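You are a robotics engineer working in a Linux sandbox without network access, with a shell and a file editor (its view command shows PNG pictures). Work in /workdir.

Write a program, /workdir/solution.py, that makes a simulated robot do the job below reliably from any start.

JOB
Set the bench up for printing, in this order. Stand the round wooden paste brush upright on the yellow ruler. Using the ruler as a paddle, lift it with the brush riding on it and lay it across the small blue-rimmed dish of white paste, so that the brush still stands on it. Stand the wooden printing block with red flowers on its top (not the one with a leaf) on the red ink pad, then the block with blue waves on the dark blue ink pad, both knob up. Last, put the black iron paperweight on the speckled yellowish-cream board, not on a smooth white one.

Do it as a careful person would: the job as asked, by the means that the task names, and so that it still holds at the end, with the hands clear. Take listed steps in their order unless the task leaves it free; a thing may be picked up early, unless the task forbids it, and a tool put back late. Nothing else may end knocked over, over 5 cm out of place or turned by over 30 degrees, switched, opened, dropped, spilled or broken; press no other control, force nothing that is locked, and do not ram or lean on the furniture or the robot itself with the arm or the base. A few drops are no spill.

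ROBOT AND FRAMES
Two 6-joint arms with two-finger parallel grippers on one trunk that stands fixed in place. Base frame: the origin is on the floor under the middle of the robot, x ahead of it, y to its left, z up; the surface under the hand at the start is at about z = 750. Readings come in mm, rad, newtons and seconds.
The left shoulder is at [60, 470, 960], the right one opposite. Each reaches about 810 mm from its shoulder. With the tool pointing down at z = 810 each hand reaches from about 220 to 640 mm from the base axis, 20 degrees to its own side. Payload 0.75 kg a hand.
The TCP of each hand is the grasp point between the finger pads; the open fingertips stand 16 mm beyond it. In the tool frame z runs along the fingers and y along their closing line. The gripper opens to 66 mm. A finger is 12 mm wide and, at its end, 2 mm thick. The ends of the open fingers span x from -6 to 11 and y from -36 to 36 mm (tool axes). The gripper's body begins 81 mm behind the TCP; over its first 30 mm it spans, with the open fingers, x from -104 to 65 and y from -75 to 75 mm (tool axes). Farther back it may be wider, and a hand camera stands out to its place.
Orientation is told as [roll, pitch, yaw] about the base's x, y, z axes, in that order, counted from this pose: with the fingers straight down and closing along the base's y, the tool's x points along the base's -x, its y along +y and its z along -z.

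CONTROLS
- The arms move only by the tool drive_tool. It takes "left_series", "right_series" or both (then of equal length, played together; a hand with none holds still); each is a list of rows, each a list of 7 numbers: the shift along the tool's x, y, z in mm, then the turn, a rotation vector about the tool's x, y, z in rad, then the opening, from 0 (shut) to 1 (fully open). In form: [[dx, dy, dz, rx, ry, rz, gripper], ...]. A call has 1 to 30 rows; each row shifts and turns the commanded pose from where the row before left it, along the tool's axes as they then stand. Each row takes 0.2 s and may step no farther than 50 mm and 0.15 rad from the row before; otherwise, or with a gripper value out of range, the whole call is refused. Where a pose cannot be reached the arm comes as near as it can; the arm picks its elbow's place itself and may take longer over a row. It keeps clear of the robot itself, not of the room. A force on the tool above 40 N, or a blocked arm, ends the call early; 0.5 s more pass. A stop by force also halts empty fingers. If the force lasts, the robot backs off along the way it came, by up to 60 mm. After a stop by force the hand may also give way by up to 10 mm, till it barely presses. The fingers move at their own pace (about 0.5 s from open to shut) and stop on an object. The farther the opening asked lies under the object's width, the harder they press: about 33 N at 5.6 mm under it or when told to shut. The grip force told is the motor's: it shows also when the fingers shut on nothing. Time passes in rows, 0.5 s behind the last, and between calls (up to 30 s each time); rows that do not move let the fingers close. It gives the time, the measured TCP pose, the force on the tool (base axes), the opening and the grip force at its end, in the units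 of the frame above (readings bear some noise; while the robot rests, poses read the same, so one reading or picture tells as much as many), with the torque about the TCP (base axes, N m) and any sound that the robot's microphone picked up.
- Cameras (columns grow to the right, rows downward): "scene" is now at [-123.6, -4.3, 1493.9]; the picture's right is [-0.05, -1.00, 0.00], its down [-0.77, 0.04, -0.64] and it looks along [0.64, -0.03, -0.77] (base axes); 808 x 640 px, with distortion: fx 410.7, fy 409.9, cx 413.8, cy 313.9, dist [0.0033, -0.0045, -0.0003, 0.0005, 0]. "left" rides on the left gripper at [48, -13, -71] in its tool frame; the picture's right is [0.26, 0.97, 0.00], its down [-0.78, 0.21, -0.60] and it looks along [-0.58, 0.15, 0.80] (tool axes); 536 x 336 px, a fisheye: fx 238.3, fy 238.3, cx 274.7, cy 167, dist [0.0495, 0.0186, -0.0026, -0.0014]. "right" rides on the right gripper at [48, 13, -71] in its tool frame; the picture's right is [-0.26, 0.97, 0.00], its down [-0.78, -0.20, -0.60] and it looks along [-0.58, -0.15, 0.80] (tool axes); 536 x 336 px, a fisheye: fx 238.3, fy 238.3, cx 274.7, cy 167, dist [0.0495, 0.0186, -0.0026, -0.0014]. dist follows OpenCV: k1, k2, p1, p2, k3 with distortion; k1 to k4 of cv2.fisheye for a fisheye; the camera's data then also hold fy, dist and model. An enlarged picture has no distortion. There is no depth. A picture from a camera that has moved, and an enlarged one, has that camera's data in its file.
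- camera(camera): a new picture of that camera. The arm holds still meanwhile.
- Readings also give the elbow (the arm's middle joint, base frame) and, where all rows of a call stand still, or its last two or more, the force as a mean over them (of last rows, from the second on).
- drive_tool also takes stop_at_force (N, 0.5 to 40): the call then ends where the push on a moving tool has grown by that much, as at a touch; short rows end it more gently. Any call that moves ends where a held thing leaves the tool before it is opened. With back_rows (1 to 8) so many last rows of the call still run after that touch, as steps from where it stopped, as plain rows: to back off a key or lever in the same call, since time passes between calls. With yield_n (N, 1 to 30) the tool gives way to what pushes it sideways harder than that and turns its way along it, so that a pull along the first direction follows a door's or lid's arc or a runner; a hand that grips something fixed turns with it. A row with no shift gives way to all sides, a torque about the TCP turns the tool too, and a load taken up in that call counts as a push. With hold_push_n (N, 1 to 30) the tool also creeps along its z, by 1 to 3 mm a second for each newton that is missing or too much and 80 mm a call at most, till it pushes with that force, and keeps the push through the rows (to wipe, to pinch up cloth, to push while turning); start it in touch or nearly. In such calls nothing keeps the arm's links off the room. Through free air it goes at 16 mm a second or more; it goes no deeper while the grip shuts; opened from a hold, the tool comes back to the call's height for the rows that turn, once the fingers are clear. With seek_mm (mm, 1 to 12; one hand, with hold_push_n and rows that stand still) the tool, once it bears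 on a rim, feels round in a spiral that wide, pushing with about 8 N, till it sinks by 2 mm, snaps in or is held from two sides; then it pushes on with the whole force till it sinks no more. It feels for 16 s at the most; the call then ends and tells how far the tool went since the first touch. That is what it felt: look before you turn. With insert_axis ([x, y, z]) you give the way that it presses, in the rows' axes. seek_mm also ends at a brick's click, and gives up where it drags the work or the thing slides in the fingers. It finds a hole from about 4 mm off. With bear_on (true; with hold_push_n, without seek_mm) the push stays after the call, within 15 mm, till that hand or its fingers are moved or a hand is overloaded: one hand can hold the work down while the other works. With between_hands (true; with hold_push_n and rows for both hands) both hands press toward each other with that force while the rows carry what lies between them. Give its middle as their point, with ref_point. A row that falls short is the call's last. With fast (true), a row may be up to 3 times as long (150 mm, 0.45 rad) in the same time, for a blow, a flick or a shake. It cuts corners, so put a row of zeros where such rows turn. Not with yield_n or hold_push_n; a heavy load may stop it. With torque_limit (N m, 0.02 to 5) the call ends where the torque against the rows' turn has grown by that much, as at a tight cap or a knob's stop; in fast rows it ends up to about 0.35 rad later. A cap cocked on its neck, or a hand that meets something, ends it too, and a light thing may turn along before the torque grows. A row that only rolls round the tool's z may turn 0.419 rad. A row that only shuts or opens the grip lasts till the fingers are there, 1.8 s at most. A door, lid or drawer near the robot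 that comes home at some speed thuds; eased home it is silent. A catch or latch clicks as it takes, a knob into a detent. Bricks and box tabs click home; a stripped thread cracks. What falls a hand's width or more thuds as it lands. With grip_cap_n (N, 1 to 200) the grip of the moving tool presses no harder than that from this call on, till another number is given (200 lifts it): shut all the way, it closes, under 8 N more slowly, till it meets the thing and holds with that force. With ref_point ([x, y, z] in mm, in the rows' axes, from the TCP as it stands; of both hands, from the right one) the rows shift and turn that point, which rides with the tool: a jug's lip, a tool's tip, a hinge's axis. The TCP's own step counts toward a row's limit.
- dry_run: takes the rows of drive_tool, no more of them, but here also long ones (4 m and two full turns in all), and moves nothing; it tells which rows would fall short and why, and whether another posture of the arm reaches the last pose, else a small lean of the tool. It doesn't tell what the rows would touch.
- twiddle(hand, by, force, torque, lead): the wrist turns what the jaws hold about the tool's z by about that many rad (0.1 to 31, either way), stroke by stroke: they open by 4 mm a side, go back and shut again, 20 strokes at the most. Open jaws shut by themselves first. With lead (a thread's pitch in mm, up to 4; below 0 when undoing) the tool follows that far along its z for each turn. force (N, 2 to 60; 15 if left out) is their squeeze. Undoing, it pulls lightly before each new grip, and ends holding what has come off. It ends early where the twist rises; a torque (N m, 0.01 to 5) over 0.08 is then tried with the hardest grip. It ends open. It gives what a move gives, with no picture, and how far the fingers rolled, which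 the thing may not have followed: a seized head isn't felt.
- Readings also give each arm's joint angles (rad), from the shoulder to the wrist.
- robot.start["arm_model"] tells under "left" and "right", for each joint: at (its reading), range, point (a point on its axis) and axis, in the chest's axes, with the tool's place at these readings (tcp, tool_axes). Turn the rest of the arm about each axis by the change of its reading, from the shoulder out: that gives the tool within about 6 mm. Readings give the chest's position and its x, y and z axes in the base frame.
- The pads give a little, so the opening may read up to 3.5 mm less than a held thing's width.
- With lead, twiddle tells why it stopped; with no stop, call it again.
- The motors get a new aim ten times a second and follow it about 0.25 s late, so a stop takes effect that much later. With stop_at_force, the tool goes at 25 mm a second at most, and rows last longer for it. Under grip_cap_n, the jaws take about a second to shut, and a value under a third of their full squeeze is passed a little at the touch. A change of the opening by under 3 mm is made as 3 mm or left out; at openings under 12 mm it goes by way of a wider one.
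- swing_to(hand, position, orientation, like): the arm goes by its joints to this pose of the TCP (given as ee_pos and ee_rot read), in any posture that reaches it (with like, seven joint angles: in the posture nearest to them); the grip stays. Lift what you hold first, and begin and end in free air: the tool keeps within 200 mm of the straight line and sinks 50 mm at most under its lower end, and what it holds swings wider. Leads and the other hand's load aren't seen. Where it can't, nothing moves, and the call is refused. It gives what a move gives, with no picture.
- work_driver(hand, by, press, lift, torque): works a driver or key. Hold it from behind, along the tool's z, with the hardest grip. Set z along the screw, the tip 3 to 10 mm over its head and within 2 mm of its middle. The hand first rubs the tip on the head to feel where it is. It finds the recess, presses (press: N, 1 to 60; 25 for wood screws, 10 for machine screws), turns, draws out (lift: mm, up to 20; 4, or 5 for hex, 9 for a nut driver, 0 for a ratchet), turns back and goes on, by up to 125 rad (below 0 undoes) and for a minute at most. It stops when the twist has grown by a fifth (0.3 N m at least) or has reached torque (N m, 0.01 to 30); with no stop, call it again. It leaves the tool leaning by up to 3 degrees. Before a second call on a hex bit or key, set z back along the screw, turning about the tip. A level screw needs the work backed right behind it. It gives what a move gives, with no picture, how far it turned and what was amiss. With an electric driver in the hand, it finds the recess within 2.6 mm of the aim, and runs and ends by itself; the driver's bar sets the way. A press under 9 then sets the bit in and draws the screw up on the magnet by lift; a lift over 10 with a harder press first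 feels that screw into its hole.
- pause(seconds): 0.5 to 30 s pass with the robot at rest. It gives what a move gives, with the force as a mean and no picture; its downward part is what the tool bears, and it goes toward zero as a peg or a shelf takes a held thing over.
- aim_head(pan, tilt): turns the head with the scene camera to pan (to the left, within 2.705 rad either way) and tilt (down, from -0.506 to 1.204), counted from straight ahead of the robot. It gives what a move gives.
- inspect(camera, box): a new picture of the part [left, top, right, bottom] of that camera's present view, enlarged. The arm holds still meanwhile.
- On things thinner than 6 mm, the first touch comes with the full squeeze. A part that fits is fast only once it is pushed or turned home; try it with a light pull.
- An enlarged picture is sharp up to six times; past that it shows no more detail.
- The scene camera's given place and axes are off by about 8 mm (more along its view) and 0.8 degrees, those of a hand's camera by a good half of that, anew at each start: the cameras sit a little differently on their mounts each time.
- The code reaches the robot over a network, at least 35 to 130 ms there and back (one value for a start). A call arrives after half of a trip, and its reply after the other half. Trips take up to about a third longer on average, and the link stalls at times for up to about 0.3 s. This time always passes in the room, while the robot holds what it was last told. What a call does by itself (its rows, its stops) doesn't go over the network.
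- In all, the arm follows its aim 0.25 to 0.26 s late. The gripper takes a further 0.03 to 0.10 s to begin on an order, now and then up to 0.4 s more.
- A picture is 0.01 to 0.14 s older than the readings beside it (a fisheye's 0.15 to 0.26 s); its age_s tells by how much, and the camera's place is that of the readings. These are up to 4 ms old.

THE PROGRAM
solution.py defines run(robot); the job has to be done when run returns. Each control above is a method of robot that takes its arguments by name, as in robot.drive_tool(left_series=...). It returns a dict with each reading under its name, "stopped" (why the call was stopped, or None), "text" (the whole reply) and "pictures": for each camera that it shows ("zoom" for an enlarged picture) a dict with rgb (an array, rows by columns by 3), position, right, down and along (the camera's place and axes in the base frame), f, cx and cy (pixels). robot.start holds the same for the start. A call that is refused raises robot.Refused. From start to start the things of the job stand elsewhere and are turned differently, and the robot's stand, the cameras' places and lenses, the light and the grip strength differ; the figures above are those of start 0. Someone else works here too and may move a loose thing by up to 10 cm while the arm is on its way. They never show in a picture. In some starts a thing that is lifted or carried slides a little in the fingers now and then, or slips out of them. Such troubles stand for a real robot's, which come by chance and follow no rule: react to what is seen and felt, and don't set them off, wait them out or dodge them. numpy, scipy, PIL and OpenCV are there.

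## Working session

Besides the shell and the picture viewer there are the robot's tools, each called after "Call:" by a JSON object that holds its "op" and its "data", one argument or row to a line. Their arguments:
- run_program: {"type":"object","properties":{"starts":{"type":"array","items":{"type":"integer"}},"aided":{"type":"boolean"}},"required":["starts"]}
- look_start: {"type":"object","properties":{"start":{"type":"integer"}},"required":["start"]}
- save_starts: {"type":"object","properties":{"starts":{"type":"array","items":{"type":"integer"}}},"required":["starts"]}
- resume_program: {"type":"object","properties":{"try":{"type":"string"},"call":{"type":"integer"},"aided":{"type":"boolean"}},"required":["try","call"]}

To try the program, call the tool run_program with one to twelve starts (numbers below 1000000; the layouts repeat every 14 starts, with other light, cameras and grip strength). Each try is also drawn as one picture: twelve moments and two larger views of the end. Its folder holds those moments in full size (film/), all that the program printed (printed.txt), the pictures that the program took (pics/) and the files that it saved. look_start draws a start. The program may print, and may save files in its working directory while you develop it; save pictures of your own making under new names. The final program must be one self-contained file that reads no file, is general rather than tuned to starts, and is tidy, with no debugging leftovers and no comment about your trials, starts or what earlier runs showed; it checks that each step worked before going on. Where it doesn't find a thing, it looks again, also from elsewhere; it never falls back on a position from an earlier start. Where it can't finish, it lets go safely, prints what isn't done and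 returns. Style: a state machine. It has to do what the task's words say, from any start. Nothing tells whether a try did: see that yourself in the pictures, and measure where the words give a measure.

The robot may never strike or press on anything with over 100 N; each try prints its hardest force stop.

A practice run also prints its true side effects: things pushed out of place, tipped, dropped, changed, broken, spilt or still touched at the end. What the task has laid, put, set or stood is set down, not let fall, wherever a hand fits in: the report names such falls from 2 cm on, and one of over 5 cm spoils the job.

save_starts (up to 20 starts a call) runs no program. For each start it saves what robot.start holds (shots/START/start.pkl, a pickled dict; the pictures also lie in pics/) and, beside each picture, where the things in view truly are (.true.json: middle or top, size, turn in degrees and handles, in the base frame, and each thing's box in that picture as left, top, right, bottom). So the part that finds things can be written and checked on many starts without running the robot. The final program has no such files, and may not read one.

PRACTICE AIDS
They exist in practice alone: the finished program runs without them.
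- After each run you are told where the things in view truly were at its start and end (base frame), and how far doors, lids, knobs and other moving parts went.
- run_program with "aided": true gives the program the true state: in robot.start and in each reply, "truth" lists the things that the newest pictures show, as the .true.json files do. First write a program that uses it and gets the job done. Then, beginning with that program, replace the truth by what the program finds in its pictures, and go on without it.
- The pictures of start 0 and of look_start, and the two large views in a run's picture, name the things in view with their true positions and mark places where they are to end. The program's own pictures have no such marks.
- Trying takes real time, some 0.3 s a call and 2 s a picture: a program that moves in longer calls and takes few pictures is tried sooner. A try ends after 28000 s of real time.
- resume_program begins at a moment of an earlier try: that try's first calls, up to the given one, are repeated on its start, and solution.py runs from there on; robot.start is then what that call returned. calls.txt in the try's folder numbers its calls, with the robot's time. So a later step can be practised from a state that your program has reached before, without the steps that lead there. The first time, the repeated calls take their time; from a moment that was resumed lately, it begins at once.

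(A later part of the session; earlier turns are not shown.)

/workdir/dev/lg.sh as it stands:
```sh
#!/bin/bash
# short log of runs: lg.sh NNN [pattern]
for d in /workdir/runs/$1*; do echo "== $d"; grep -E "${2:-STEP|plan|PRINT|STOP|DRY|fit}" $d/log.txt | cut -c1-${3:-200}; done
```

Call:
{"op": "run_program", "data": {
  "starts": [100,101,102,103,104,105,106,107,108,109,110,111],
  "aided": true
}}

```text
start 100: the program ran to its end; ended at 562 s after 430 calls; force stops 0; side effects: none; picture: runs/014_start100/film.png
truly, at the start (base frame, mm): round paste brush middle [403.0, 55.0, 797.0], turned 14.0 degrees; ruler middle [273.0, -37.0, 751.0], turned -116.0 degrees; dish of rice paste middle [527.0, -22.0, 761.0], turned 171.0 degrees; plum printing block middle [307.0, -309.0, 786.0], turned 2.0 degrees; red pigment pad middle [474.0, -328.0, 759.0], turned 114.0 degrees; wave printing block middle [408.0, -152.0, 786.0], turned -32.0 degrees; indigo pigment pad middle [521.0, -162.0, 759.0], turned 0.0 degrees; iron paperweight middle [327.0, 196.0, 770.0], turned -156.0 degrees; rough cream art board middle [487.0, 259.0, 751.0], turned 163.0 degrees; sponge middle [550.0, 115.0, 766.0]; kitchen scale tare button middle [624.0, -175.0, 769.0], slid to -0.0 (shut 0.0, open 2.0)
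truly, at the end (base frame, mm): round paste brush middle [526.0, -18.0, 822.0], turned -60.0 degrees; ruler middle [528.0, -21.0, 773.0], turned -165.0 degrees; dish of rice paste middle [527.0, -22.0, 761.0], turned 171.0 degrees; plum printing block middle [473.0, -328.0, 804.0], turned 24.0 degrees; red pigment pad middle [474.0, -328.0, 759.0], turned 114.0 degrees; wave printing block middle [523.0, -161.0, 804.0], turned -1.0 degrees; indigo pigment pad middle [521.0, -162.0, 759.0], turned 0.0 degrees; iron paperweight middle [486.0, 259.0, 772.0], turned -143.0 degrees; rough cream art board middle [487.0, 259.0, 751.0], turned 163.0 degrees; pink cards in an open sleeve middle [320.0, -600.0, 751.0], turned -90.0 degrees; blue wave gift box lid middle [540.0, -590.0, 779.0], turned -88.0 degrees; blue wave gift box middle [540.0, -590.0, 770.0], turned -88.0 degrees; blank art board middle [560.0, 560.0, 751.0], turned -87.0 degrees; wave paper offcut middle [540.0, 675.0, 750.0], turned -6.0 degrees; blank art board middle [560.0, 410.0, 751.0], turned -92.0 degrees; cream pulp coaster middle [540.0, 770.0, 751.0], turned -85.0 degrees
truly, parts that move: kitchen scale tare button slides from 0 (shut) to 2 (open) mm: -0 at the start, -0 to -0 on the way, -0 at the end; middle bench drawer slides from 0 (shut) to 360 (open) mm: 0 at the start, 0 to 0 on the way, 0 at the end; right bench drawer slides from 0 (shut) to 360 (open) mm: 0 at the start, 0 to 0 on the way, 0 at the end; sealer arm turns from -28 (shut) to 0 (open) degrees: -28 at the start, -28 to -28 on the way, -28 at the end; sealer timer dial turns from -60 (shut) to 60 (open) degrees: -60 at the start, -60 to -60 on the way, -60 at the end
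562 The bench is set up.

start 101: the program ran to its end; ended at 821 s after 589 calls; force stops 0; side effects: paste brush tipped; picture: runs/014_start101/film.png
truly, at the start (base frame, mm): round paste brush middle [363.0, 190.0, 797.0], turned 7.0 degrees; ruler middle [258.0, -38.0, 751.0], turned 80.0 degrees; dish of rice paste middle [388.0, 55.0, 761.0], turned -162.0 degrees; plum printing block middle [346.0, -323.0, 786.0], turned 46.0 degrees; red pigment pad middle [511.0, -266.0, 759.0], turned -6.0 degrees; wave printing block middle [351.0, -192.0, 786.0], turned 68.0 degrees; indigo pigment pad middle [540.0, -110.0, 759.0], turned -90.0 degrees; iron paperweight middle [411.0, 302.0, 770.0], turned 155.0 degrees; rough cream art board middle [555.0, 310.0, 751.0], turned -88.0 degrees; sponge middle [550.0, 165.0, 766.0]; kitchen scale tare button middle [624.0, -125.0, 769.0], slid to -0.0 (shut 0.0, open 2.0); pink cards in an open sleeve middle [320.0, -550.0, 751.0], turned -90.0 degrees; blue wave gift box lid middle [540.0, -540.0, 779.0], turned -88.0 degrees; kitchen scale middle [710.0, -70.0, 759.0], turned -90.0 degrees; blue wave gift box middle [540.0, -540.0, 770.0], turned -88.0 degrees
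truly, at the end (base frame, mm): round paste brush middle [240.0, -82.0, 770.0], turned -70.0 degrees; ruler middle [354.0, 37.0, 773.0], turned 78.0 degrees; dish of rice paste middle [388.0, 55.0, 761.0], turned -162.0 degrees; plum printing block middle [346.0, -323.0, 786.0], turned 46.0 degrees; red pigment pad middle [511.0, -266.0, 759.0], turned -6.0 degrees; wave printing block middle [351.0, -192.0, 786.0], turned 68.0 degrees; indigo pigment pad middle [540.0, -110.0, 759.0], turned -90.0 degrees; iron paperweight middle [411.0, 302.0, 770.0], turned 155.0 degrees; rough cream art board middle [555.0, 310.0, 751.0], turned -88.0 degrees; pink cards in an open sleeve middle [320.0, -550.0, 751.0], turned -90.0 degrees; blue wave gift box lid middle [540.0, -540.0, 779.0], turned -88.0 degrees; blue wave gift box middle [540.0, -540.0, 770.0], turned -88.0 degrees; blank art board middle [560.0, 610.0, 751.0], turned -87.0 degrees; blank art board middle [560.0, 460.0, 751.0], turned -92.0 degrees; wave paper offcut middle [540.0, 725.0, 750.0], turned -6.0 degrees; cream pulp coaster middle [540.0, 820.0, 751.0], turned -85.0 degrees
truly, parts that move: kitchen scale tare button slides from 0 (shut) to 2 (open) mm: -0 at the start, -0 to -0 on the way, -0 at the end; middle bench drawer slides from 0 (shut) to 360 (open) mm: 0 at the start, 0 to 0 on the way, 0 at the end; right bench drawer slides from 0 (shut) to 360 (open) mm: 0 at the start, 0 to 0 on the way, 0 at the end; sealer arm turns from -28 (shut) to 0 (open) degrees: -28 at the start, -28 to -28 on the way, -28 at the end; sealer timer dial turns from -60 (shut) to 60 (open) degrees: -60 at the start, -60 to -60 on the way, -60 at the end
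318 In state hand_over: the ruler does not rise between the other hand's fingers
333 In state let_go: stopped in row 2 (right hand): the held thing left the tool; the commanded pose is now the measured one
387 In state hand_over: the ruler does not rise between the other hand's fingers
466 In state hand_over: the ruler does not rise between the other hand's fingers
543 In state hand_over: the ruler does not rise between the other hand's fingers
622 In state hand_over: the ruler does not rise between the other hand's fingers
693 In state carry: stopped in row 12 (left hand): the held thing left the tool; the commanded pose is now the measured one
695 In state redirect: the hand does not hold the ruler
820 Not done: the brush on the ruler; the ruler on the dish; the flower block on the red pad; the wave block on the blue pad; the paperweight on the cream board.

start 102: the program ran to its end; ended at 559 s after 405 calls; force stops 1, the hardest at 40 N; side effects: none; picture: runs/014_start102/film.png
truly, at the start (base frame, mm): round paste brush middle [458.0, 63.0, 797.0], turned -131.0 degrees; ruler middle [334.0, -134.0, 751.0], turned 101.0 degrees; dish of rice paste middle [468.0, -53.0, 761.0], turned -3.0 degrees; plum printing block middle [408.0, -374.0, 786.0], turned 124.0 degrees; red pigment pad middle [592.0, -300.0, 759.0], turned -19.0 degrees; wave printing block middle [433.0, -206.0, 786.0], turned 171.0 degrees; indigo pigment pad middle [590.0, -160.0, 759.0], turned -90.0 degrees; iron paperweight middle [319.0, 183.0, 770.0], turned -64.0 degrees; rough cream art board middle [604.0, 241.0, 751.0], turned 102.0 degrees; kitchen scale tare button middle [674.0, -175.0, 769.0], slid to -0.0 (shut 0.0, open 2.0); blue wave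 gift box lid middle [590.0, -590.0, 779.0], turned -88.0 degrees; sponge middle [600.0, 115.0, 766.0]; right bench drawer middle [478.0, -364.0, 630.0], slid to 0.0 (shut 0.0, open 360.0); blue wave gift box middle [590.0, -590.0, 770.0], turned -88.0 degrees; pink cards in an open sleeve middle [370.0, -600.0, 751.0], turned -90.0 degrees; sealer arm middle [850.0, -477.0, 894.0], turned to -28.0 degrees (shut -28.0, open 0.0)
truly, at the end (base frame, mm): round paste brush middle [472.0, -50.0, 822.0], turned 109.0 degrees; ruler middle [471.0, -51.0, 773.0], turned 30.0 degrees; dish of rice paste middle [468.0, -53.0, 761.0], turned -3.0 degrees; plum printing block middle [593.0, -301.0, 804.0], turned 160.0 degrees; red pigment pad middle [592.0, -300.0, 759.0], turned -19.0 degrees; wave printing block middle [590.0, -159.0, 804.0], turned -180.0 degrees; indigo pigment pad middle [590.0, -160.0, 759.0], turned -90.0 degrees; iron paperweight middle [605.0, 242.0, 772.0], turned -81.0 degrees; rough cream art board middle [604.0, 241.0, 751.0], turned 102.0 degrees; pink cards in an open sleeve middle [370.0, -600.0, 751.0], turned -90.0 degrees; blue wave gift box lid middle [590.0, -590.0, 779.0], turned -88.0 degrees; blue wave gift box middle [590.0, -590.0, 770.0], turned -88.0 degrees; blank art board middle [610.0, 560.0, 751.0], turned -87.0 degrees; wave paper offcut middle [590.0, 675.0, 750.0], turned -6.0 degrees; blank art board middle [610.0, 410.0, 751.0], turned -92.0 degrees; cream pulp coaster middle [590.0, 770.0, 751.0], turned -85.0 degrees
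truly, parts that move: kitchen scale tare button slides from 0 (shut) to 2 (open) mm: -0 at the start, -0 to -0 on the way, -0 at the end; right bench drawer slides from 0 (shut) to 360 (open) mm: 0 at the start, 0 to 0 on the way, 0 at the end; sealer arm turns from -28 (shut) to 0 (open) degrees: -28 at the start, -28 to -28 on the way, -28 at the end; middle bench drawer slides from 0 (shut) to 360 (open) mm: 0 at the start, 0 to 0 on the way, 0 at the end
268 In state take: stopped in row 1 (left hand): the force on the tool passed its limit at 40 N (the readings are from after the stop); the commanded pose is now the measured one
558 The bench is set up.

start 103: the program ran to its end; ended at 447 s after 357 calls; force stops 0; side effects: none; picture: runs/014_start103/film.png
truly, at the start (base frame, mm): round paste brush middle [388.0, 4.0, 797.0], turned -59.0 degrees; ruler middle [309.0, -157.0, 751.0], turned 86.0 degrees; dish of rice paste middle [501.0, -61.0, 761.0], turned 122.0 degrees; plum printing block middle [276.0, -387.0, 786.0], turned -15.0 degrees; red pigment pad middle [442.0, -422.0, 759.0], turned -91.0 degrees; wave printing block middle [396.0, -210.0, 786.0], turned 65.0 degrees; indigo pigment pad middle [521.0, -236.0, 759.0], turned -104.0 degrees; iron paperweight middle [266.0, 103.0, 770.0], turned -106.0 degrees; rough cream art board middle [498.0, 198.0, 751.0], turned 77.0 degrees; sponge middle [550.0, 65.0, 766.0]; kitchen scale tare button middle [624.0, -225.0, 769.0], slid to -0.0 (shut 0.0, open 2.0); blue wave gift box lid middle [540.0, -640.0, 779.0], turned -88.0 degrees; pink cards in an open sleeve middle [320.0, -650.0, 751.0], turned -90.0 degrees; blue wave gift box middle [540.0, -640.0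, 770.0], turned -88.0 degrees
truly, at the end (base frame, mm): round paste brush middle [502.0, -61.0, 822.0], turned -119.0 degrees; ruler middle [501.0, -61.0, 773.0], turned 16.0 degrees; dish of rice paste middle [501.0, -61.0, 761.0], turned 122.0 degrees; plum printing block middle [442.0, -423.0, 804.0], turned -1.0 degrees; red pigment pad middle [442.0, -422.0, 759.0], turned -91.0 degrees; wave printing block middle [521.0, -236.0, 804.0], turned 76.0 degrees; indigo pigment pad middle [521.0, -236.0, 759.0], turned -104.0 degrees; iron paperweight middle [500.0, 198.0, 772.0], turned -105.0 degrees; rough cream art board middle [498.0, 198.0, 751.0], turned 77.0 degrees; pink cards in an open sleeve middle [320.0, -650.0, 751.0], turned -90.0 degrees; blue wave gift box lid middle [540.0, -640.0, 779.0], turned -88.0 degrees; blue wave gift box middle [540.0, -640.0, 770.0], turned -88.0 degrees; wave paper offcut middle [540.0, 625.0, 750.0], turned -6.0 degrees; blank art board middle [560.0, 510.0, 751.0], turned -87.0 degrees; cream pulp coaster middle [540.0, 720.0, 751.0], turned -85.0 degrees; blank art board middle [560.0, 360.0, 751.0], turned -92.0 degrees
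truly, parts that move: kitchen scale tare button slides from 0 (shut) to 2 (open) mm: -0 at the start, -0 to -0 on the way, -0 at the end; right bench drawer slides from 0 (shut) to 360 (open) mm: 0 at the start, 0 to 0 on the way, 0 at the end; middle bench drawer slides from 0 (shut) to 360 (open) mm: 0 at the start, 0 to 0 on the way, 0 at the end; sealer arm turns from -28 (shut) to 0 (open) degrees: -28 at the start, -28 to -28 on the way, -28 at the end
447 The bench is set up.

start 104: the program ran to its end; ended at 486 s after 361 calls; force stops 0; side effects: none; picture: runs/014_start104/film.png
truly, at the start (base frame, mm): round paste brush middle [375.0, -78.0, 797.0], turned -108.0 degrees; ruler middle [311.0, -66.0, 751.0], turned 88.0 degrees; dish of rice paste middle [520.0, -71.0, 761.0], turned -162.0 degrees; plum printing block middle [306.0, -400.0, 786.0], turned -112.0 degrees; red pigment pad middle [527.0, -403.0, 759.0], turned 169.0 degrees; wave printing block middle [391.0, -245.0, 786.0], turned 71.0 degrees; indigo pigment pad middle [540.0, -210.0, 759.0], turned -90.0 degrees; iron paperweight middle [393.0, 56.0, 770.0], turned 33.0 degrees; rough cream art board middle [483.0, 207.0, 751.0], turned 62.0 degrees; sponge middle [550.0, 65.0, 766.0]; kitchen scale tare button middle [624.0, -225.0, 769.0], slid to -0.0 (shut 0.0, open 2.0); pink cards in an open sleeve middle [320.0, -650.0, 751.0], turned -90.0 degrees; blue wave gift box lid middle [540.0, -640.0, 779.0], turned -88.0 degrees; kitchen scale middle [710.0, -170.0, 759.0], turned -90.0 degrees
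truly, at the end (base frame, mm): round paste brush middle [524.0, -71.0, 822.0], turned -168.0 degrees; ruler middle [523.0, -71.0, 773.0], turned 29.0 degrees; dish of rice paste middle [520.0, -71.0, 761.0], turned -162.0 degrees; plum printing block middle [528.0, -403.0, 804.0], turned -101.0 degrees; red pigment pad middle [527.0, -403.0, 759.0], turned 169.0 degrees; wave printing block middle [540.0, -215.0, 804.0], turned 90.0 degrees; indigo pigment pad middle [540.0, -210.0, 759.0], turned -90.0 degrees; iron paperweight middle [486.0, 207.0, 772.0], turned 34.0 degrees; rough cream art board middle [483.0, 207.0, 751.0], turned 62.0 degrees; pink cards in an open sleeve middle [320.0, -650.0, 751.0], turned -90.0 degrees; blue wave gift box lid middle [540.0, -640.0, 779.0], turned -88.0 degrees; blue wave gift box middle [540.0, -640.0, 770.0], turned -88.0 degrees; wave paper offcut middle [540.0, 625.0, 750.0], turned -6.0 degrees; blank art board middle [560.0, 510.0, 751.0], turned -87.0 degrees; cream pulp coaster middle [540.0, 720.0, 751.0], turned -85.0 degrees; blank art board middle [560.0, 360.0, 751.0], turned -92.0 degrees
truly, parts that move: kitchen scale tare button slides from 0 (shut) to 2 (open) mm: -0 at the start, -0 to -0 on the way, -0 at the end; sealer arm turns from -28 (shut) to 0 (open) degrees: -28 at the start, -28 to -28 on the way, -28 at the end; sealer timer dial turns from -60 (shut) to 60 (open) degrees: -60 at the start, -60 to -60 on the way, -60 at the end; right bench drawer slides from 0 (shut) to 360 (open) mm: 0 at the start, 0 to 0 on the way, 0 at the end; middle bench drawer slides from 0 (shut) to 360 (open) mm: 0 at the start, 0 to 0 on the way, 0 at the end
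486 The bench is set up.

start 105: the program ran to its end; ended at 667 s after 506 calls; force stops 0; side effects: none; picture: runs/014_start105/film.png
truly, at the start (base frame, mm): round paste brush middle [371.0, 170.0, 797.0], turned 108.0 degrees; ruler middle [292.0, -13.0, 751.0], turned 91.0 degrees; dish of rice paste middle [409.0, -29.0, 761.0], turned -75.0 degrees; plum printing block middle [273.0, -386.0, 786.0], turned 51.0 degrees; red pigment pad middle [517.0, -318.0, 759.0], turned 12.0 degrees; wave printing block middle [402.0, -161.0, 786.0], turned -98.0 degrees; indigo pigment pad middle [540.0, -160.0, 759.0], turned -90.0 degrees; iron paperweight middle [391.0, 278.0, 770.0], turned 41.0 degrees; rough cream art board middle [525.0, 240.0, 751.0], turned -80.0 degrees; kitchen scale tare button middle [624.0, -175.0, 769.0], slid to -0.0 (shut 0.0, open 2.0); sponge middle [550.0, 115.0, 766.0]; kitchen scale middle [710.0, -120.0, 759.0], turned -90.0 degrees
truly, at the end (base frame, mm): round paste brush middle [408.0, -28.0, 822.0], turned 43.0 degrees; ruler middle [410.0, -29.0, 773.0], turned 25.0 degrees; dish of rice paste middle [409.0, -29.0, 761.0], turned -75.0 degrees; plum printing block middle [516.0, -319.0, 804.0], turned 12.0 degrees; red pigment pad middle [517.0, -318.0, 759.0], turned 12.0 degrees; wave printing block middle [541.0, -159.0, 804.0], turned -90.0 degrees; indigo pigment pad middle [540.0, -160.0, 759.0], turned -90.0 degrees; iron paperweight middle [526.0, 238.0, 772.0], turned 34.0 degrees; rough cream art board middle [525.0, 240.0, 751.0], turned -80.0 degrees; pink cards in an open sleeve middle [320.0, -600.0, 751.0], turned -90.0 degrees; blue wave gift box lid middle [540.0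, -590.0, 779.0], turned -88.0 degrees; blue wave gift box middle [540.0, -590.0, 770.0], turned -88.0 degrees; blank art board middle [560.0, 560.0, 751.0], turned -87.0 degrees; wave paper offcut middle [540.0, 675.0, 750.0], turned -6.0 degrees; blank art board middle [560.0, 410.0, 751.0], turned -92.0 degrees; cream pulp coaster middle [540.0, 770.0, 751.0], turned -85.0 degrees
truly, parts that move: kitchen scale tare button slides from 0 (shut) to 2 (open) mm: -0 at the start, -0 to -0 on the way, -0 at the end; middle bench drawer slides from 0 (shut) to 360 (open) mm: 0 at the start, 0 to 0 on the way, 0 at the end; right bench drawer slides from 0 (shut) to 360 (open) mm: 0 at the start, 0 to 0 on the way, 0 at the end; sealer arm turns from -28 (shut) to 0 (open) degrees: -28 at the start, -28 to -28 on the way, -28 at the end; sealer timer dial turns from -60 (shut) to 60 (open) degrees: -60 at the start, -60 to -60 on the way, -60 at the end
372 In state approach: the wave block is not where it was
573 In state carry: stopped in row 1 (left hand): the held thing left the tool; the commanded pose is now the measured one
574 In state redirect: the hand does not hold the paperweight
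604 In state carry: stopped in row 2 (left hand): the held thing left the tool; the commanded pose is now the measured one
606 In state redirect: the hand does not hold the paperweight
666 The bench is set up.

start 106: the program ran to its end; ended at 489 s after 374 calls; force stops 0; side effects: none; picture: runs/014_start106/film.png
truly, at the start (base frame, mm): round paste brush middle [415.0, 174.0, 797.0], turned -150.0 degrees; ruler middle [283.0, -113.0, 751.0], turned 81.0 degrees; dish of rice paste middle [448.0, -63.0, 761.0], turned -131.0 degrees; plum printing block middle [268.0, -373.0, 786.0], turned 145.0 degrees; red pigment pad middle [413.0, -357.0, 759.0], turned -160.0 degrees; wave printing block middle [423.0, -237.0, 786.0], turned -92.0 degrees; indigo pigment pad middle [540.0, -210.0, 759.0], turned -90.0 degrees; iron paperweight middle [309.0, 103.0, 770.0], turned -93.0 degrees; rough cream art board middle [555.0, 210.0, 751.0], turned -88.0 degrees; sponge middle [550.0, 65.0, 766.0]; kitchen scale tare button middle [624.0, -225.0, 769.0], slid to -0.0 (shut 0.0, open 2.0); kitchen scale middle [710.0, -170.0, 759.0], turned -90.0 degrees; rinsing bowl middle [730.0, 80.0, 784.0], turned -90.0 degrees
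truly, at the end (base frame, mm): round paste brush middle [446.0, -62.0, 822.0], turned 140.0 degrees; ruler middle [448.0, -63.0, 773.0], turned 20.0 degrees; dish of rice paste middle [448.0, -63.0, 761.0], turned -131.0 degrees; plum printing block middle [413.0, -358.0, 804.0], turned 110.0 degrees; red pigment pad middle [413.0, -357.0, 759.0], turned -160.0 degrees; wave printing block middle [541.0, -209.0, 804.0], turned -91.0 degrees; indigo pigment pad middle [540.0, -210.0, 759.0], turned -90.0 degrees; iron paperweight middle [557.0, 210.0, 772.0], turned -91.0 degrees; rough cream art board middle [555.0, 210.0, 751.0], turned -88.0 degrees; pink cards in an open sleeve middle [320.0, -650.0, 751.0], turned -90.0 degrees; blue wave gift box lid middle [540.0, -640.0, 779.0], turned -88.0 degrees; blue wave gift box middle [540.0, -640.0, 770.0], turned -88.0 degrees; wave paper offcut middle [540.0, 625.0, 750.0], turned -6.0 degrees; blank art board middle [560.0, 510.0, 751.0], turned -87.0 degrees; cream pulp coaster middle [540.0, 720.0, 751.0], turned -85.0 degrees; blank art board middle [560.0, 360.0, 751.0], turned -92.0 degrees
truly, parts that move: kitchen scale tare button slides from 0 (shut) to 2 (open) mm: -0 at the start, -0 to -0 on the way, -0 at the end; right bench drawer slides from 0 (shut) to 360 (open) mm: 0 at the start, 0 to 0 on the way, 0 at the end; middle bench drawer slides from 0 (shut) to 360 (open) mm: 0 at the start, 0 to 0 on the way, 0 at the end
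377 In state approach: the wave block is not where it was
488 The bench is set up.

start 107: the program ran to its end; ended at 568 s after 433 calls; force stops 0; side effects: none; picture: runs/014_start107/film.png
truly, at the start (base frame, mm): round paste brush middle [430.0, 211.0, 797.0], turned -34.0 degrees; ruler middle [267.0, -29.0, 751.0], turned -81.0 degrees; dish of rice paste middle [409.0, 18.0, 761.0], turned -179.0 degrees; plum printing block middle [301.0, -327.0, 786.0], turned -174.0 degrees; red pigment pad middle [505.0, -282.0, 759.0], turned -16.0 degrees; wave printing block middle [391.0, -109.0, 786.0], turned 58.0 degrees; indigo pigment pad middle [540.0, -110.0, 759.0], turned -90.0 degrees; iron paperweight middle [301.0, 198.0, 770.0], turned 4.0 degrees; rough cream art board middle [541.0, 309.0, 751.0], turned 94.0 degrees; sponge middle [550.0, 165.0, 766.0]; kitchen scale tare button middle [624.0, -125.0, 769.0], slid to -0.0 (shut 0.0, open 2.0)
truly, at the end (base frame, mm): round paste brush middle [408.0, 17.0, 822.0], turned -99.0 degrees; ruler middle [409.0, 18.0, 773.0], turned -155.0 degrees; dish of rice paste middle [409.0, 18.0, 761.0], turned -179.0 degrees; plum printing block middle [506.0, -281.0, 804.0], turned 164.0 degrees; red pigment pad middle [505.0, -282.0, 759.0], turned -16.0 degrees; wave printing block middle [537.0, -112.0, 804.0], turned 90.0 degrees; indigo pigment pad middle [540.0, -110.0, 759.0], turned -90.0 degrees; iron paperweight middle [544.0, 309.0, 772.0], turned 9.0 degrees; rough cream art board middle [541.0, 309.0, 751.0], turned 94.0 degrees; pink cards in an open sleeve middle [320.0, -550.0, 751.0], turned -90.0 degrees; blue wave gift box lid middle [540.0, -540.0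, 779.0], turned -88.0 degrees; blue wave gift box middle [540.0, -540.0, 770.0], turned -88.0 degrees; blank art board middle [560.0, 610.0, 751.0], turned -87.0 degrees; blank art board middle [560.0, 460.0, 751.0], turned -92.0 degrees; wave paper offcut middle [540.0, 725.0, 750.0], turned -6.0 degrees; cream pulp coaster middle [540.0, 820.0, 751.0], turned -85.0 degrees
truly, parts that move: kitchen scale tare button slides from 0 (shut) to 2 (open) mm: -0 at the start, -0 to -0 on the way, -0 at the end; middle bench drawer slides from 0 (shut) to 360 (open) mm: 0 at the start, 0 to 0 on the way, 0 at the end; right bench drawer slides from 0 (shut) to 360 (open) mm: 0 at the start, 0 to 0 on the way, 0 at the end; sealer arm turns from -28 (shut) to 0 (open) degrees: -28 at the start, -28 to -28 on the way, -28 at the end; sealer timer dial turns from -60 (shut) to 60 (open) degrees: -60 at the start, -60 to -60 on the way, -60 at the end
567 The bench is set up.

start 108: the program ran to its end; ended at 575 s after 460 calls; force stops 0; side effects: none; picture: runs/014_start108/film.png
truly, at the start (base frame, mm): round paste brush middle [391.0, 90.0, 797.0], turned 130.0 degrees; ruler middle [320.0, -50.0, 751.0], turned -90.0 degrees; dish of rice paste middle [424.0, -24.0, 761.0], turned 40.0 degrees; plum printing block middle [339.0, -333.0, 786.0], turned 35.0 degrees; red pigment pad middle [494.0, -385.0, 759.0], turned -12.0 degrees; wave printing block middle [388.0, -197.0, 786.0], turned 108.0 degrees; indigo pigment pad middle [521.0, -246.0, 759.0], turned 81.0 degrees; iron paperweight middle [242.0, 181.0, 770.0], turned -178.0 degrees; rough cream art board middle [501.0, 269.0, 751.0], turned -4.0 degrees; kitchen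 scale tare button middle [624.0, -175.0, 769.0], slid to -0.0 (shut 0.0, open 2.0); sponge middle [550.0, 115.0, 766.0]; kitchen scale middle [710.0, -120.0, 759.0], turned -90.0 degrees; blue wave gift box lid middle [540.0, -590.0, 779.0], turned -88.0 degrees; blue wave gift box middle [540.0, -590.0, 770.0], turned -88.0 degrees; pink cards in an open sleeve middle [320.0, -600.0, 751.0], turned -90.0 degrees; sealer arm middle [800.0, -477.0, 894.0], turned to -28.0 degrees (shut -28.0, open 0.0)
truly, at the end (base frame, mm): round paste brush middle [422.0, -29.0, 822.0], turned 153.0 degrees; ruler middle [424.0, -25.0, 773.0], turned -50.0 degrees; dish of rice paste middle [424.0, -24.0, 761.0], turned 40.0 degrees; plum printing block middle [491.0, -385.0, 804.0], turned -13.0 degrees; red pigment pad middle [494.0, -385.0, 759.0], turned -12.0 degrees; wave printing block middle [519.0, -245.0, 804.0], turned 81.0 degrees; indigo pigment pad middle [521.0, -246.0, 759.0], turned 81.0 degrees; iron paperweight middle [500.0, 268.0, 772.0], turned -166.0 degrees; rough cream art board middle [501.0, 269.0, 751.0], turned -4.0 degrees; pink cards in an open sleeve middle [320.0, -600.0, 751.0], turned -90.0 degrees; blue wave gift box lid middle [540.0, -590.0, 779.0], turned -88.0 degrees; blue wave gift box middle [540.0, -590.0, 770.0], turned -88.0 degrees; blank art board middle [560.0, 560.0, 751.0], turned -87.0 degrees; wave paper offcut middle [540.0, 675.0, 750.0], turned -6.0 degrees; blank art board middle [560.0, 410.0, 751.0], turned -92.0 degrees; cream pulp coaster middle [540.0, 770.0, 751.0], turned -85.0 degrees
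truly, parts that move: kitchen scale tare button slides from 0 (shut) to 2 (open) mm: -0 at the start, -0 to -0 on the way, -0 at the end; sealer arm turns from -28 (shut) to 0 (open) degrees: -28 at the start, -28 to -28 on the way, -28 at the end; right bench drawer slides from 0 (shut) to 360 (open) mm: 0 at the start, 0 to 0 on the way, 0 at the end; middle bench drawer slides from 0 (shut) to 360 (open) mm: 0 at the start, 0 to 0 on the way, 0 at the end; sealer timer dial turns from -60 (shut) to 60 (open) degrees: -60 at the start, -60 to -60 on the way, -60 at the end
511 In state approach: the paperweight is not where it was
575 The bench is set up.

start 109: the program ran to its end; ended at 487 s after 389 calls; force stops 0; side effects: none; picture: runs/014_start109/film.png
truly, at the start (base frame, mm): round paste brush middle [375.0, 196.0, 797.0], turned 57.0 degrees; ruler middle [328.0, -79.0, 751.0], turned 94.0 degrees; dish of rice paste middle [468.0, -49.0, 761.0], turned -177.0 degrees; plum printing block middle [277.0, -387.0, 786.0], turned 57.0 degrees; red pigment pad middle [533.0, -409.0, 759.0], turned -87.0 degrees; wave printing block middle [377.0, -332.0, 786.0], turned 170.0 degrees; indigo pigment pad middle [540.0, -210.0, 759.0], turned -90.0 degrees; iron paperweight middle [285.0, 184.0, 770.0], turned 90.0 degrees; rough cream art board middle [508.0, 205.0, 751.0], turned 100.0 degrees; kitchen scale tare button middle [624.0, -225.0, 769.0], slid to -0.0 (shut 0.0, open 2.0); sponge middle [550.0, 65.0, 766.0]; kitchen scale middle [710.0, -170.0, 759.0], turned -90.0 degrees; blue wave gift box lid middle [540.0, -640.0, 779.0], turned -88.0 degrees; blue wave gift box middle [540.0, -640.0, 770.0], turned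 -88.0 degrees; sealer arm middle [800.0, -527.0, 894.0], turned to -28.0 degrees (shut -28.0, open 0.0); pink cards in an open sleeve middle [320.0, -650.0, 751.0], turned -90.0 degrees
truly, at the end (base frame, mm): round paste brush middle [461.0, -49.0, 822.0], turned -25.0 degrees; ruler middle [467.0, -50.0, 773.0], turned 10.0 degrees; dish of rice paste middle [468.0, -49.0, 761.0], turned -177.0 degrees; plum printing block middle [532.0, -409.0, 804.0], turned 94.0 degrees; red pigment pad middle [533.0, -409.0, 759.0], turned -87.0 degrees; wave printing block middle [539.0, -208.0, 804.0], turned 180.0 degrees; indigo pigment pad middle [540.0, -210.0, 759.0], turned -90.0 degrees; iron paperweight middle [510.0, 205.0, 772.0], turned 100.0 degrees; rough cream art board middle [508.0, 205.0, 751.0], turned 100.0 degrees; pink cards in an open sleeve middle [320.0, -650.0, 751.0], turned -90.0 degrees; blue wave gift box lid middle [540.0, -640.0, 779.0], turned -88.0 degrees; blue wave gift box middle [540.0, -640.0, 770.0], turned -88.0 degrees; wave paper offcut middle [540.0, 625.0, 750.0], turned -6.0 degrees; blank art board middle [560.0, 510.0, 751.0], turned -87.0 degrees; cream pulp coaster middle [540.0, 720.0, 751.0], turned -85.0 degrees; blank art board middle [560.0, 360.0, 751.0], turned -92.0 degrees
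truly, parts that move: kitchen scale tare button slides from 0 (shut) to 2 (open) mm: -0 at the start, -0 to -0 on the way, -0 at the end; sealer arm turns from -28 (shut) to 0 (open) degrees: -28 at the start, -28 to -28 on the way, -28 at the end; middle bench drawer slides from 0 (shut) to 360 (open) mm: 0 at the start, 0 to 0 on the way, 0 at the end; right bench drawer slides from 0 (shut) to 360 (open) mm: 0 at the start, 0 to 0 on the way, 0 at the end; sealer timer dial turns from -60 (shut) to 60 (open) degrees: -60 at the start, -60 to -60 on the way, -60 at the end
326 In state approach: the flower block is not where it was
486 The bench is set up.

start 110: the program ran to its end; ended at 926 s after 632 calls; force stops 0; side effects: none; picture: runs/014_start110/film.png
truly, at the start (base frame, mm): round paste brush middle [428.0, 83.0, 797.0], turned -140.0 degrees; ruler middle [272.0, -119.0, 751.0], turned 89.0 degrees; dish of rice paste middle [445.0, -38.0, 761.0], turned -91.0 degrees; plum printing block middle [338.0, -416.0, 786.0], turned -126.0 degrees; red pigment pad middle [473.0, -357.0, 759.0], turned 8.0 degrees; wave printing block middle [338.0, -273.0, 786.0], turned -93.0 degrees; indigo pigment pad middle [540.0, -160.0, 759.0], turned -90.0 degrees; iron paperweight middle [337.0, 303.0, 770.0], turned -56.0 degrees; rough cream art board middle [561.0, 237.0, 751.0], turned 85.0 degrees; sponge middle [550.0, 115.0, 766.0]; kitchen scale tare button middle [624.0, -175.0, 769.0], slid to -0.0 (shut 0.0, open 2.0); pink cards in an open sleeve middle [320.0, -600.0, 751.0], turned -90.0 degrees; blue wave gift box lid middle [540.0, -590.0, 779.0], turned -88.0 degrees
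truly, at the end (base frame, mm): round paste brush middle [442.0, -45.0, 822.0], turned -139.0 degrees; ruler middle [444.0, -39.0, 773.0], turned 85.0 degrees; dish of rice paste middle [445.0, -38.0, 761.0], turned -91.0 degrees; plum printing block middle [473.0, -356.0, 804.0], turned -83.0 degrees; red pigment pad middle [473.0, -357.0, 759.0], turned 8.0 degrees; wave printing block middle [539.0, -162.0, 804.0], turned -90.0 degrees; indigo pigment pad middle [540.0, -160.0, 759.0], turned -90.0 degrees; iron paperweight middle [562.0, 239.0, 772.0], turned -76.0 degrees; rough cream art board middle [561.0, 237.0, 751.0], turned 85.0 degrees; pink cards in an open sleeve middle [320.0, -600.0, 751.0], turned -90.0 degrees; blue wave gift box lid middle [540.0, -590.0, 779.0], turned -88.0 degrees; blue wave gift box middle [540.0, -590.0, 770.0], turned -88.0 degrees; blank art board middle [560.0, 560.0, 751.0], turned -87.0 degrees; wave paper offcut middle [540.0, 675.0, 750.0], turned -6.0 degrees; blank art board middle [560.0, 410.0, 751.0], turned -92.0 degrees; cream pulp coaster middle [540.0, 770.0, 751.0], turned -85.0 degrees
truly, parts that move: kitchen scale tare button slides from 0 (shut) to 2 (open) mm: -0 at the start, -0 to -0 on the way, -0 at the end; right bench drawer slides from 0 (shut) to 360 (open) mm: 0 at the start, 0 to 0 on the way, 0 at the end; sealer arm turns from -28 (shut) to 0 (open) degrees: -28 at the start, -28 to -28 on the way, -28 at the end; middle bench drawer slides from 0 (shut) to 360 (open) mm: 0 at the start, 0 to 0 on the way, 0 at the end; sealer timer dial turns from -60 (shut) to 60 (open) degrees: -60 at the start, -60 to -60 on the way, -60 at the end
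926 The bench is set up.

start 111: the program ran to its end; ended at 586 s after 456 calls; force stops 0; side effects: none; picture: runs/014_start111/film.png
truly, at the start (base frame, mm): round paste brush middle [426.0, 246.0, 797.0], turned 176.0 degrees; ruler middle [253.0, -37.0, 751.0], turned -111.0 degrees; dish of rice paste middle [406.0, 106.0, 761.0], turned 147.0 degrees; plum printing block middle [256.0, -280.0, 786.0], turned -163.0 degrees; red pigment pad middle [531.0, -298.0, 759.0], turned 46.0 degrees; wave printing block middle [388.0, -140.0, 786.0], turned 93.0 degrees; indigo pigment pad middle [509.0, -123.0, 759.0], turned 64.0 degrees; iron paperweight middle [343.0, 217.0, 770.0], turned 179.0 degrees; rough cream art board middle [547.0, 318.0, 751.0], turned -78.0 degrees; sponge middle [550.0, 165.0, 766.0]; rinsing bowl middle [730.0, 180.0, 784.0], turned -90.0 degrees; blank art board middle [560.0, 460.0, 751.0], turned -92.0 degrees; kitchen scale tare button middle [624.0, -125.0, 769.0], slid to -0.0 (shut 0.0, open 2.0); kitchen scale middle [710.0, -70.0, 759.0], turned -90.0 degrees
truly, at the end (base frame, mm): round paste brush middle [410.0, 106.0, 822.0], turned 160.0 degrees; ruler middle [408.0, 107.0, 773.0], turned -104.0 degrees; dish of rice paste middle [406.0, 106.0, 761.0], turned 147.0 degrees; plum printing block middle [530.0, -297.0, 804.0], turned -133.0 degrees; red pigment pad middle [531.0, -298.0, 759.0], turned 46.0 degrees; wave printing block middle [508.0, -122.0, 804.0], turned 65.0 degrees; indigo pigment pad middle [509.0, -123.0, 759.0], turned 64.0 degrees; iron paperweight middle [549.0, 318.0, 772.0], turned -168.0 degrees; rough cream art board middle [547.0, 318.0, 751.0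], turned -78.0 degrees; pink cards in an open sleeve middle [320.0, -550.0, 751.0], turned -90.0 degrees; blue wave gift box lid middle [540.0, -540.0, 779.0], turned -88.0 degrees; blue wave gift box middle [540.0, -540.0, 770.0], turned -88.0 degrees; blank art board middle [560.0, 610.0, 751.0], turned -87.0 degrees; blank art board middle [560.0, 460.0, 751.0], turned -92.0 degrees; wave paper offcut middle [540.0, 725.0, 750.0], turned -6.0 degrees; cream pulp coaster middle [540.0, 820.0, 751.0], turned -85.0 degrees
truly, parts that move: kitchen scale tare button slides from 0 (shut) to 2 (open) mm: -0 at the start, -0 to -0 on the way, -0 at the end; sealer arm turns from -28 (shut) to 0 (open) degrees: -28 at the start, -28 to -28 on the way, -28 at the end; sealer timer dial turns from -60 (shut) to 60 (open) degrees: -60 at the start, -60 to -60 on the way, -60 at the end; right bench drawer slides from 0 (shut) to 360 (open) mm: 0 at the start, 0 to 0 on the way, 0 at the end
411 In state approach: the flower block is not where it was
586 The bench is set up.
```

```bash
cd /workdir; dev/lg.sh 014_start101 "STEP|plan|PRINT|track|short|moved|TRUEMOVE|gap" 150 | head -70; dev/lg.sh 014_start110 "STEP|unseen|look_around" 100
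```

```text
== /workdir/runs/014_start101
 120.2 STEP the brush on the ruler
 120.2   plan 10.7 ruler l lean0.00 tw-0.7,-0.5 s467,430 h20 n2 d95 STOP[270.   0.] 90
 183.8     gap 33.0
 183.8     gap 33.0
 185.1     track 0.5 z748.4 pitch1.4 roll-1.0 grip[93.5  1.9 22.2] n[39, 27] true (752.0, 0)
 186.8     gap 33.0
 188.0     track 0.58 z768.1 pitch-0.6 roll-1.6 grip[94.5  2.4 24.6] n[45, 24] true (775.0, 1)
 189.9     gap 33.0
 191.2     track 0.69 z773.9 pitch-1.7 roll-2.1 grip[96.8  0.4 19.5] n[54, 23] true (779.0, 1)
 193.4     gap 33.0
 194.7     track 0.69 z766.6 pitch1.0 roll-1.7 grip[95.6  0.3 18.7] n[54, 27] true (769.0, 2)
 221.2 STEP the brush on the ruler
 221.2   plan 8.5 ruler l lean0.00 tw2.6,2.0 s414,471 h41 n2 d110 + ruler r lean0.00 tw0.5,0.5 s419,419 d-110
 221.2   plan 2.8 brush l lean0.15 tw-0.0,0.4 s387,488 h18 n3
 242.0     gap 24.1
 242.0     gap 24.1
 243.4     gap 24.1
 245.1     gap 24.1
 248.7     gap 23.8
 249.7     gap 23.8
 276.6 STEP the ruler on the dish
 276.6   plan 8.5 ruler l lean0.00 tw2.6,2.0 s414,471 h41 n2 d110 + ruler r lean0.00 tw0.5,0.5 s419,419 d-110
 313.4     gap 33.0
 316.9     gap 33.0
 318.2     track 0.33 z758.3 pitch-2.5 roll-0.9 grip[-109.6   -0.4   16.9] n[26, 21, 18] true (758.0, 3)
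 318.2     short 9.65
 318.2 PRINT In state hand_over: the ruler does not rise between the other hand's fingers
left_finger_gap: 65.8
 333.1 PRINT In state let_go: stopped in row 2 (right hand): the held thing left the tool; the commanded pose is now the measured one
 345.7 STEP the ruler on the dish
 345.7   plan 8.5 ruler l lean0.00 tw2.6,2.0 s417,471 h41 n2 d110 + ruler r lean0.00 tw0.5,0.5 s412,412 d-110
 384.9     gap 33.0
 386.2     gap 33.0
 387.4     track 0.31 z757.6 pitch-2.7 roll-0.8 grip[-112.    -0.3   18.3] n[25, 18, 19] true (760.0, 3)
 387.4     short 10.33
 387.4 PRINT In state hand_over: the ruler does not rise between the other hand's fingers
 423.1 STEP the ruler on the dish
 423.1   plan 8.5 ruler l lean0.00 tw2.6,2.1 s415,463 h41 n2 d110 + ruler r lean0.00 tw0.5,0.5 s416,416 d-110
 460.5     gap 33.0
 464.8     gap 33.0
 466.1     track 0.32 z757.9 pitch-2.5 roll-1.2 grip[-111.4   -0.4   17. ] n[25, 18, 18] true (759.0, 3)
 466.1     short 9.99
 466.1 PRINT In state hand_over: the ruler does not rise between the other hand's fingers
 499.5 STEP the ruler on the dish
 499.5   plan 8.4 ruler l lean0.00 tw2.6,2.2 s414,455 h41 n2 d110 + ruler r lean0.00 tw0.5,0.5 s419,419 d-110
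 539.2     gap 33.0
 541.6     gap 33.0
 542.8     track 0.33 z759.4 pitch-2.9 roll-1.1 grip[-112.3   -0.3   16.5] n[26, 21, 19] true (760.0, 3)
 542.8     short 13.45
 542.8 PRINT In state hand_over: the ruler does not rise between the other hand's fingers
 578.3 STEP the ruler on the dish
 578.3   plan 8.5 ruler l lean0.00 tw2.6,2.0 s415,471 h41 n2 d110 + ruler r lean0.00 tw0.5,0.5 s419,419 d-110
 618.7     gap 33.0
 621.0     gap 33.0
 622.3     track 0.33 z759.5 pitch-2.9 roll-0.9 grip[-111.8   -0.2   16.1] n[26, 18, 19] true (760.0, 3)
 622.3     short 12.62
 622.3 PRINT In state hand_over: the ruler does not rise between the other hand's fingers
 656.7 STEP the ruler on the dish
 656.7   plan 5.6 ruler l lean0.00 tw-0.5,-1.1 s428,479 h41 n2 d95
 684.8     gap 33.0
 684.8     gap 33.0
 686.1     track 0.59 z749.2 pitch-0.2 roll-1.3 grip[96.5  0.4 18.6] n[46, 16] true (752.0, 0)
 688.6     gap 33.0
 689.8     track 0.59 z783.8 pitch-3.0 roll-2.5 grip[98.4  0.1 21.6] n[46, 16] true (790.0, 2)
left_finger_gap: 0.0
 693.4 PRINT In state carry: stopped in row 12 (left hand): the held thing left the tool; the commanded pose is now the measured one
 694.6     gap 0.0
 694.6 PRINT In state redirect: the hand does not hold the ruler
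 820.1 PRINT Not done: the brush on the ruler; the ruler on the dish; the flower block on the red pad; the wave block on the blue pad; the paperweight
== /workdir/runs/014_start110
 120.0     unseen wave block 0.74
 120.0     unseen wave block 0.75
 120.0 state look_around
 260.9     unseen wave block 0.75
 260.9 STEP the brush on the ruler
 321.1     unseen wave block 0.74
 321.1 state look_around
 435.5     unseen wave block 0.74
 435.5 STEP the ruler on the dish
 532.6     unseen wave block 0.74
 532.6 state look_around
 647.0     unseen wave block 0.74
 647.0 STEP the flower block on the red pad
 701.0     unseen wave block 0.75
 701.0 state look_around
 814.5     unseen wave block 0.74
 814.5 STEP the wave block on the blue pad
 873.3 STEP the paperweight on the cream board
```

```bash
cd /workdir; awk '$1>255 && $1<272' runs/014_start102/log.txt | grep -v "  e " | cut -c1-220 | tail -32; echo; awk '$1>560 && $1<640' runs/014_start105/log.txt | grep -E "STEP|plan|gap|STOP|TRUE|probe|state (take|carry)" | cut -c1-200; grep -h short runs/014_start1*/log.txt | awk '{printf "%s ", $3}'
```

```text
 255.2     probe [-0.55 -0.23  0.5 ] 64 miss [-0.21  0.49  0.93] F [ 12.1 -21.9  -6. ] ([334.0, -134.0, 751.0], 0)
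 257.5 state take
 259.2       s 0.7 [-0.  1. -1.  1. -2. -1.] [ 0.4  1.   1.   0.8 -1.   0. ]
 260.6       s 0.8 [-0.  1. -3. -0.  1.  4.] [ 1.   1.   1.   0.2 -1.  -1. ]
 261.6     touch 5.3 -0.2
 262.6     touch 3.9 0.4
 263.6     touch 1.0 -0.6
 264.6     touch 1.0 1.4
 265.6     touch 0.8 3.3
 266.6     touch 0.8 5.3
 268.5   STOP t: 268.5
 268.5 PRINT In state take: stopped in row 1 (left hand): the force on the tool passed its limit at 40 N (the readings are from after the stop); the commanded pose is now the measured one
 268.5 state recover

 563.3     probe [-0.54 -0.11  0.99] 33 miss [ 1.14  0.14 -0.95] F [ 2.3 -0.9  6. ] ([391.0, 278.0, 770.0], 0)
 565.4 state take
 570.8     gap 18.7
 570.8 state carry
 570.8     gap 18.7
 572.2     gap 19.7
 573.1   STOP t: 573.1
 573.1 PRINT In state carry: stopped in row 1 (left hand): the held thing left the tool; the commanded pose is now the measured one
 574.3     gap 0.0
 584.7 STEP the paperweight on the cream board
 584.7   plan 2.0 paper l lean0.15 tw-0.0,-0.2 s361,495 h17 n2
 595.8     probe [-0.32 -0.44  0.79] 35 miss [-0.33 -0.93 -0.1 ] F [ 3.8 -1.4  6.1] ([393.0, 276.0, 770.0], 0)
 597.9 state take
 601.3     gap 18.7
 601.3 state carry
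 601.3     gap 18.7
 604.4   STOP t: 604.4
 604.4 PRINT In state carry: stopped in row 2 (left hand): the held thing left the tool; the commanded pose is now the measured one
 605.5     gap 0.0
 615.8 STEP the paperweight on the cream board
 615.8   plan 2.0 paper l lean0.15 tw-0.0,-0.2 s360,495 h17 n2
 626.9     probe [-0.46 -0.37  0.84] 35 miss [ 0.61 -0.12 -0.31] F [ 3.8 -0.6  5.3] ([393.0, 276.0, 770.0], 0)
 628.9 state take
 632.4     gap 18.7
 632.4 state carry
 632.4     gap 18.7
 634.7     gap 18.7
 638.5     gap 18.7
0.03 9.65 10.33 9.99 13.45 12.62 -1.47 -1.81 7.02 -2.84 3.18 2.12 -0.22 -2.1 4.44 0.16 -0.75 -1.5 4.82 1.46 
```

```bash
cd /workdir; grep -E "fit" runs/014_start1*/log.txt | cut -c1-120; awk '$1>168 && $1<200' runs/014_start101/log.txt | grep -E "touch|probe|state" | cut -c1-170; awk '$1>295 && $1<335' runs/014_start101/log.txt | grep -E "touch|probe|state| s " | cut -c1-170; grep -A14 "STOP t" runs/014_start102/log.txt | cut -c1-200 | head -12; head -c 1500 runs/014_start101/calls.txt | head -3
```

```text
runs/014_start100/log.txt: 123.7   fit [np.int64(419), np.int64(658), np.int64(743)] 1843
runs/014_start101/log.txt: 120.2   fit [np.int64(384), np.int64(618), np.int64(675)] 1703
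runs/014_start102/log.txt: 120.9   fit [np.int64(479), np.int64(719), np.int64(749)] 1970
runs/014_start103/log.txt: 116.5   fit [np.int64(442), np.int64(909), np.int64(894)] 2262
runs/014_start104/log.txt: 125.5   fit [np.int64(425), np.int64(457), np.int64(691)] 1622
runs/014_start105/log.txt: 119.8   fit [np.int64(442), np.int64(843), np.int64(703)] 2024
runs/014_start106/log.txt: 121.1   fit [np.int64(450), np.int64(823), np.int64(850)] 2136
runs/014_start107/log.txt: 123.5   fit [np.int64(461), np.int64(731), np.int64(735)] 1941
runs/014_start108/log.txt: 120.9   fit [np.int64(293), np.int64(491), np.int64(462)] 1281
runs/014_start109/log.txt: 119.0   fit [np.int64(455), np.int64(555), np.int64(717)] 1752
runs/014_start110/log.txt: 120.0   fit [np.int64(397), np.int64(551), np.int64(606)] 1564
runs/014_start111/log.txt: 124.2   fit [np.int64(352), np.int64(487), np.int64(538)] 1397
 170.4     probe [-0.43  0.4   0.67] 99 miss [-0.07  0.91 -0.18] F [ 1.4 -2.3  5.7] ([258.0, -38.0, 751.0], 0)
 172.4 state take
 176.7     touch 6.1 0.1
 177.7     touch 4.6 0.6
 178.7     touch 2.1 0.1
 179.6     touch 0.7 0.7
 180.6     touch 0.7 2.7
 181.5     touch 0.7 4.6
 183.8 state carry
 189.9 state set_down
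 195.9     probe [-0.44  0.16 -0.1 ] 29 miss [ 0.23  1.01 -1.53] F [ 0.3 -1.5  3.8] ([272.0, 4.0, 769.0], 2)
 198.7     touch 11.7 0.7
 199.7     touch 10.2 1.2
 296.8       s 1.1 [ -2.  -2.   2.   7.   3. -10.] [ 0.8  1.   1.  -1.  -1.   1. ]
 299.4       s 0.8 [-0.  1. -3.  2.  4.  4.] [ 0.8  1.   1.  -1.  -1.  -0.7]
 300.4     probe [-0.71 -0.36  0.45] 76 miss [-0.12 -0.51 -0.6 ] F [0.8 2.7 5.3] ([272.0, 4.0, 751.0], 0)
 302.4 state take
 304.0       s 1.1 [-3. -0.  2.  4.  1. -3.] [ 0.7  1.   1.  -1.  -1.   1. ]
 305.4       s 1.5 [-1. -0. -4.  3.  2.  1.] [ 0.7  1.   1.  -1.  -1.  -0.7]
 306.3     touch 5.2 0.1
 307.3     touch 2.8 -0.3
 308.2     touch 0.9 -0.2
 309.2     touch -1.0 -0.1
 310.1     touch -1.0 1.9
 311.1     touch -1.0 3.9
 313.4 state hand_over
 314.8       s 3.2 [-2. -7. 12.  2. -3. -2.] [-0.2 -1.  -1.   0.9  1.  -0.9]
 315.7       s 2.2 [-1.  2.  5.  1. -8. -1.] [-0.2 -1.   1.   0.9  1.  -0.9]
 316.9       s 1.5 [-1.  2. -1.  0. -6. -1.] [-0.2  1.   1.   0.9 -1.  -0.9]
 318.2 PRINT In state hand_over: the ruler does not rise between the other hand's fingers
 318.2 state recover
 329.4 state let_go
 330.4     touch 8.0 0.0
 331.4     touch 5.8 -0.2
 333.1 PRINT In state let_go: stopped in row 2 (right hand): the held thing left the tool; the commanded pose is now the measured one
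 333.1 state recover
 268.5   STOP t: 268.5
left_ee_pos: [305.9, -17.4, 775.0]
left_ee_rot: [-0.011, -0.035, -1.368]
left_contact_force: [-0.4, 2.7, -0.2]
left_mean force: [-3.53, 8.19, 1.48]
left_moment: [0.09, -0.03, -0.05]
left_finger_gap: 0.0
left_finger_force: 21.6
left_joint angles: [1.096, 0.883, 0.0, 1.134, 0.021, 1.094, -0.2
 268.5 PRINT In state take: stopped in row 1 (left hand): the force on the tool passed its limit at 40 N (the readings are from after the stop); the commanded pose is now the measured one
 268.5 state recover
 293.9 state withdraw
1 2.1 s swing_to
2 4.0 s swing_to
3 5.1 s aim_head
```

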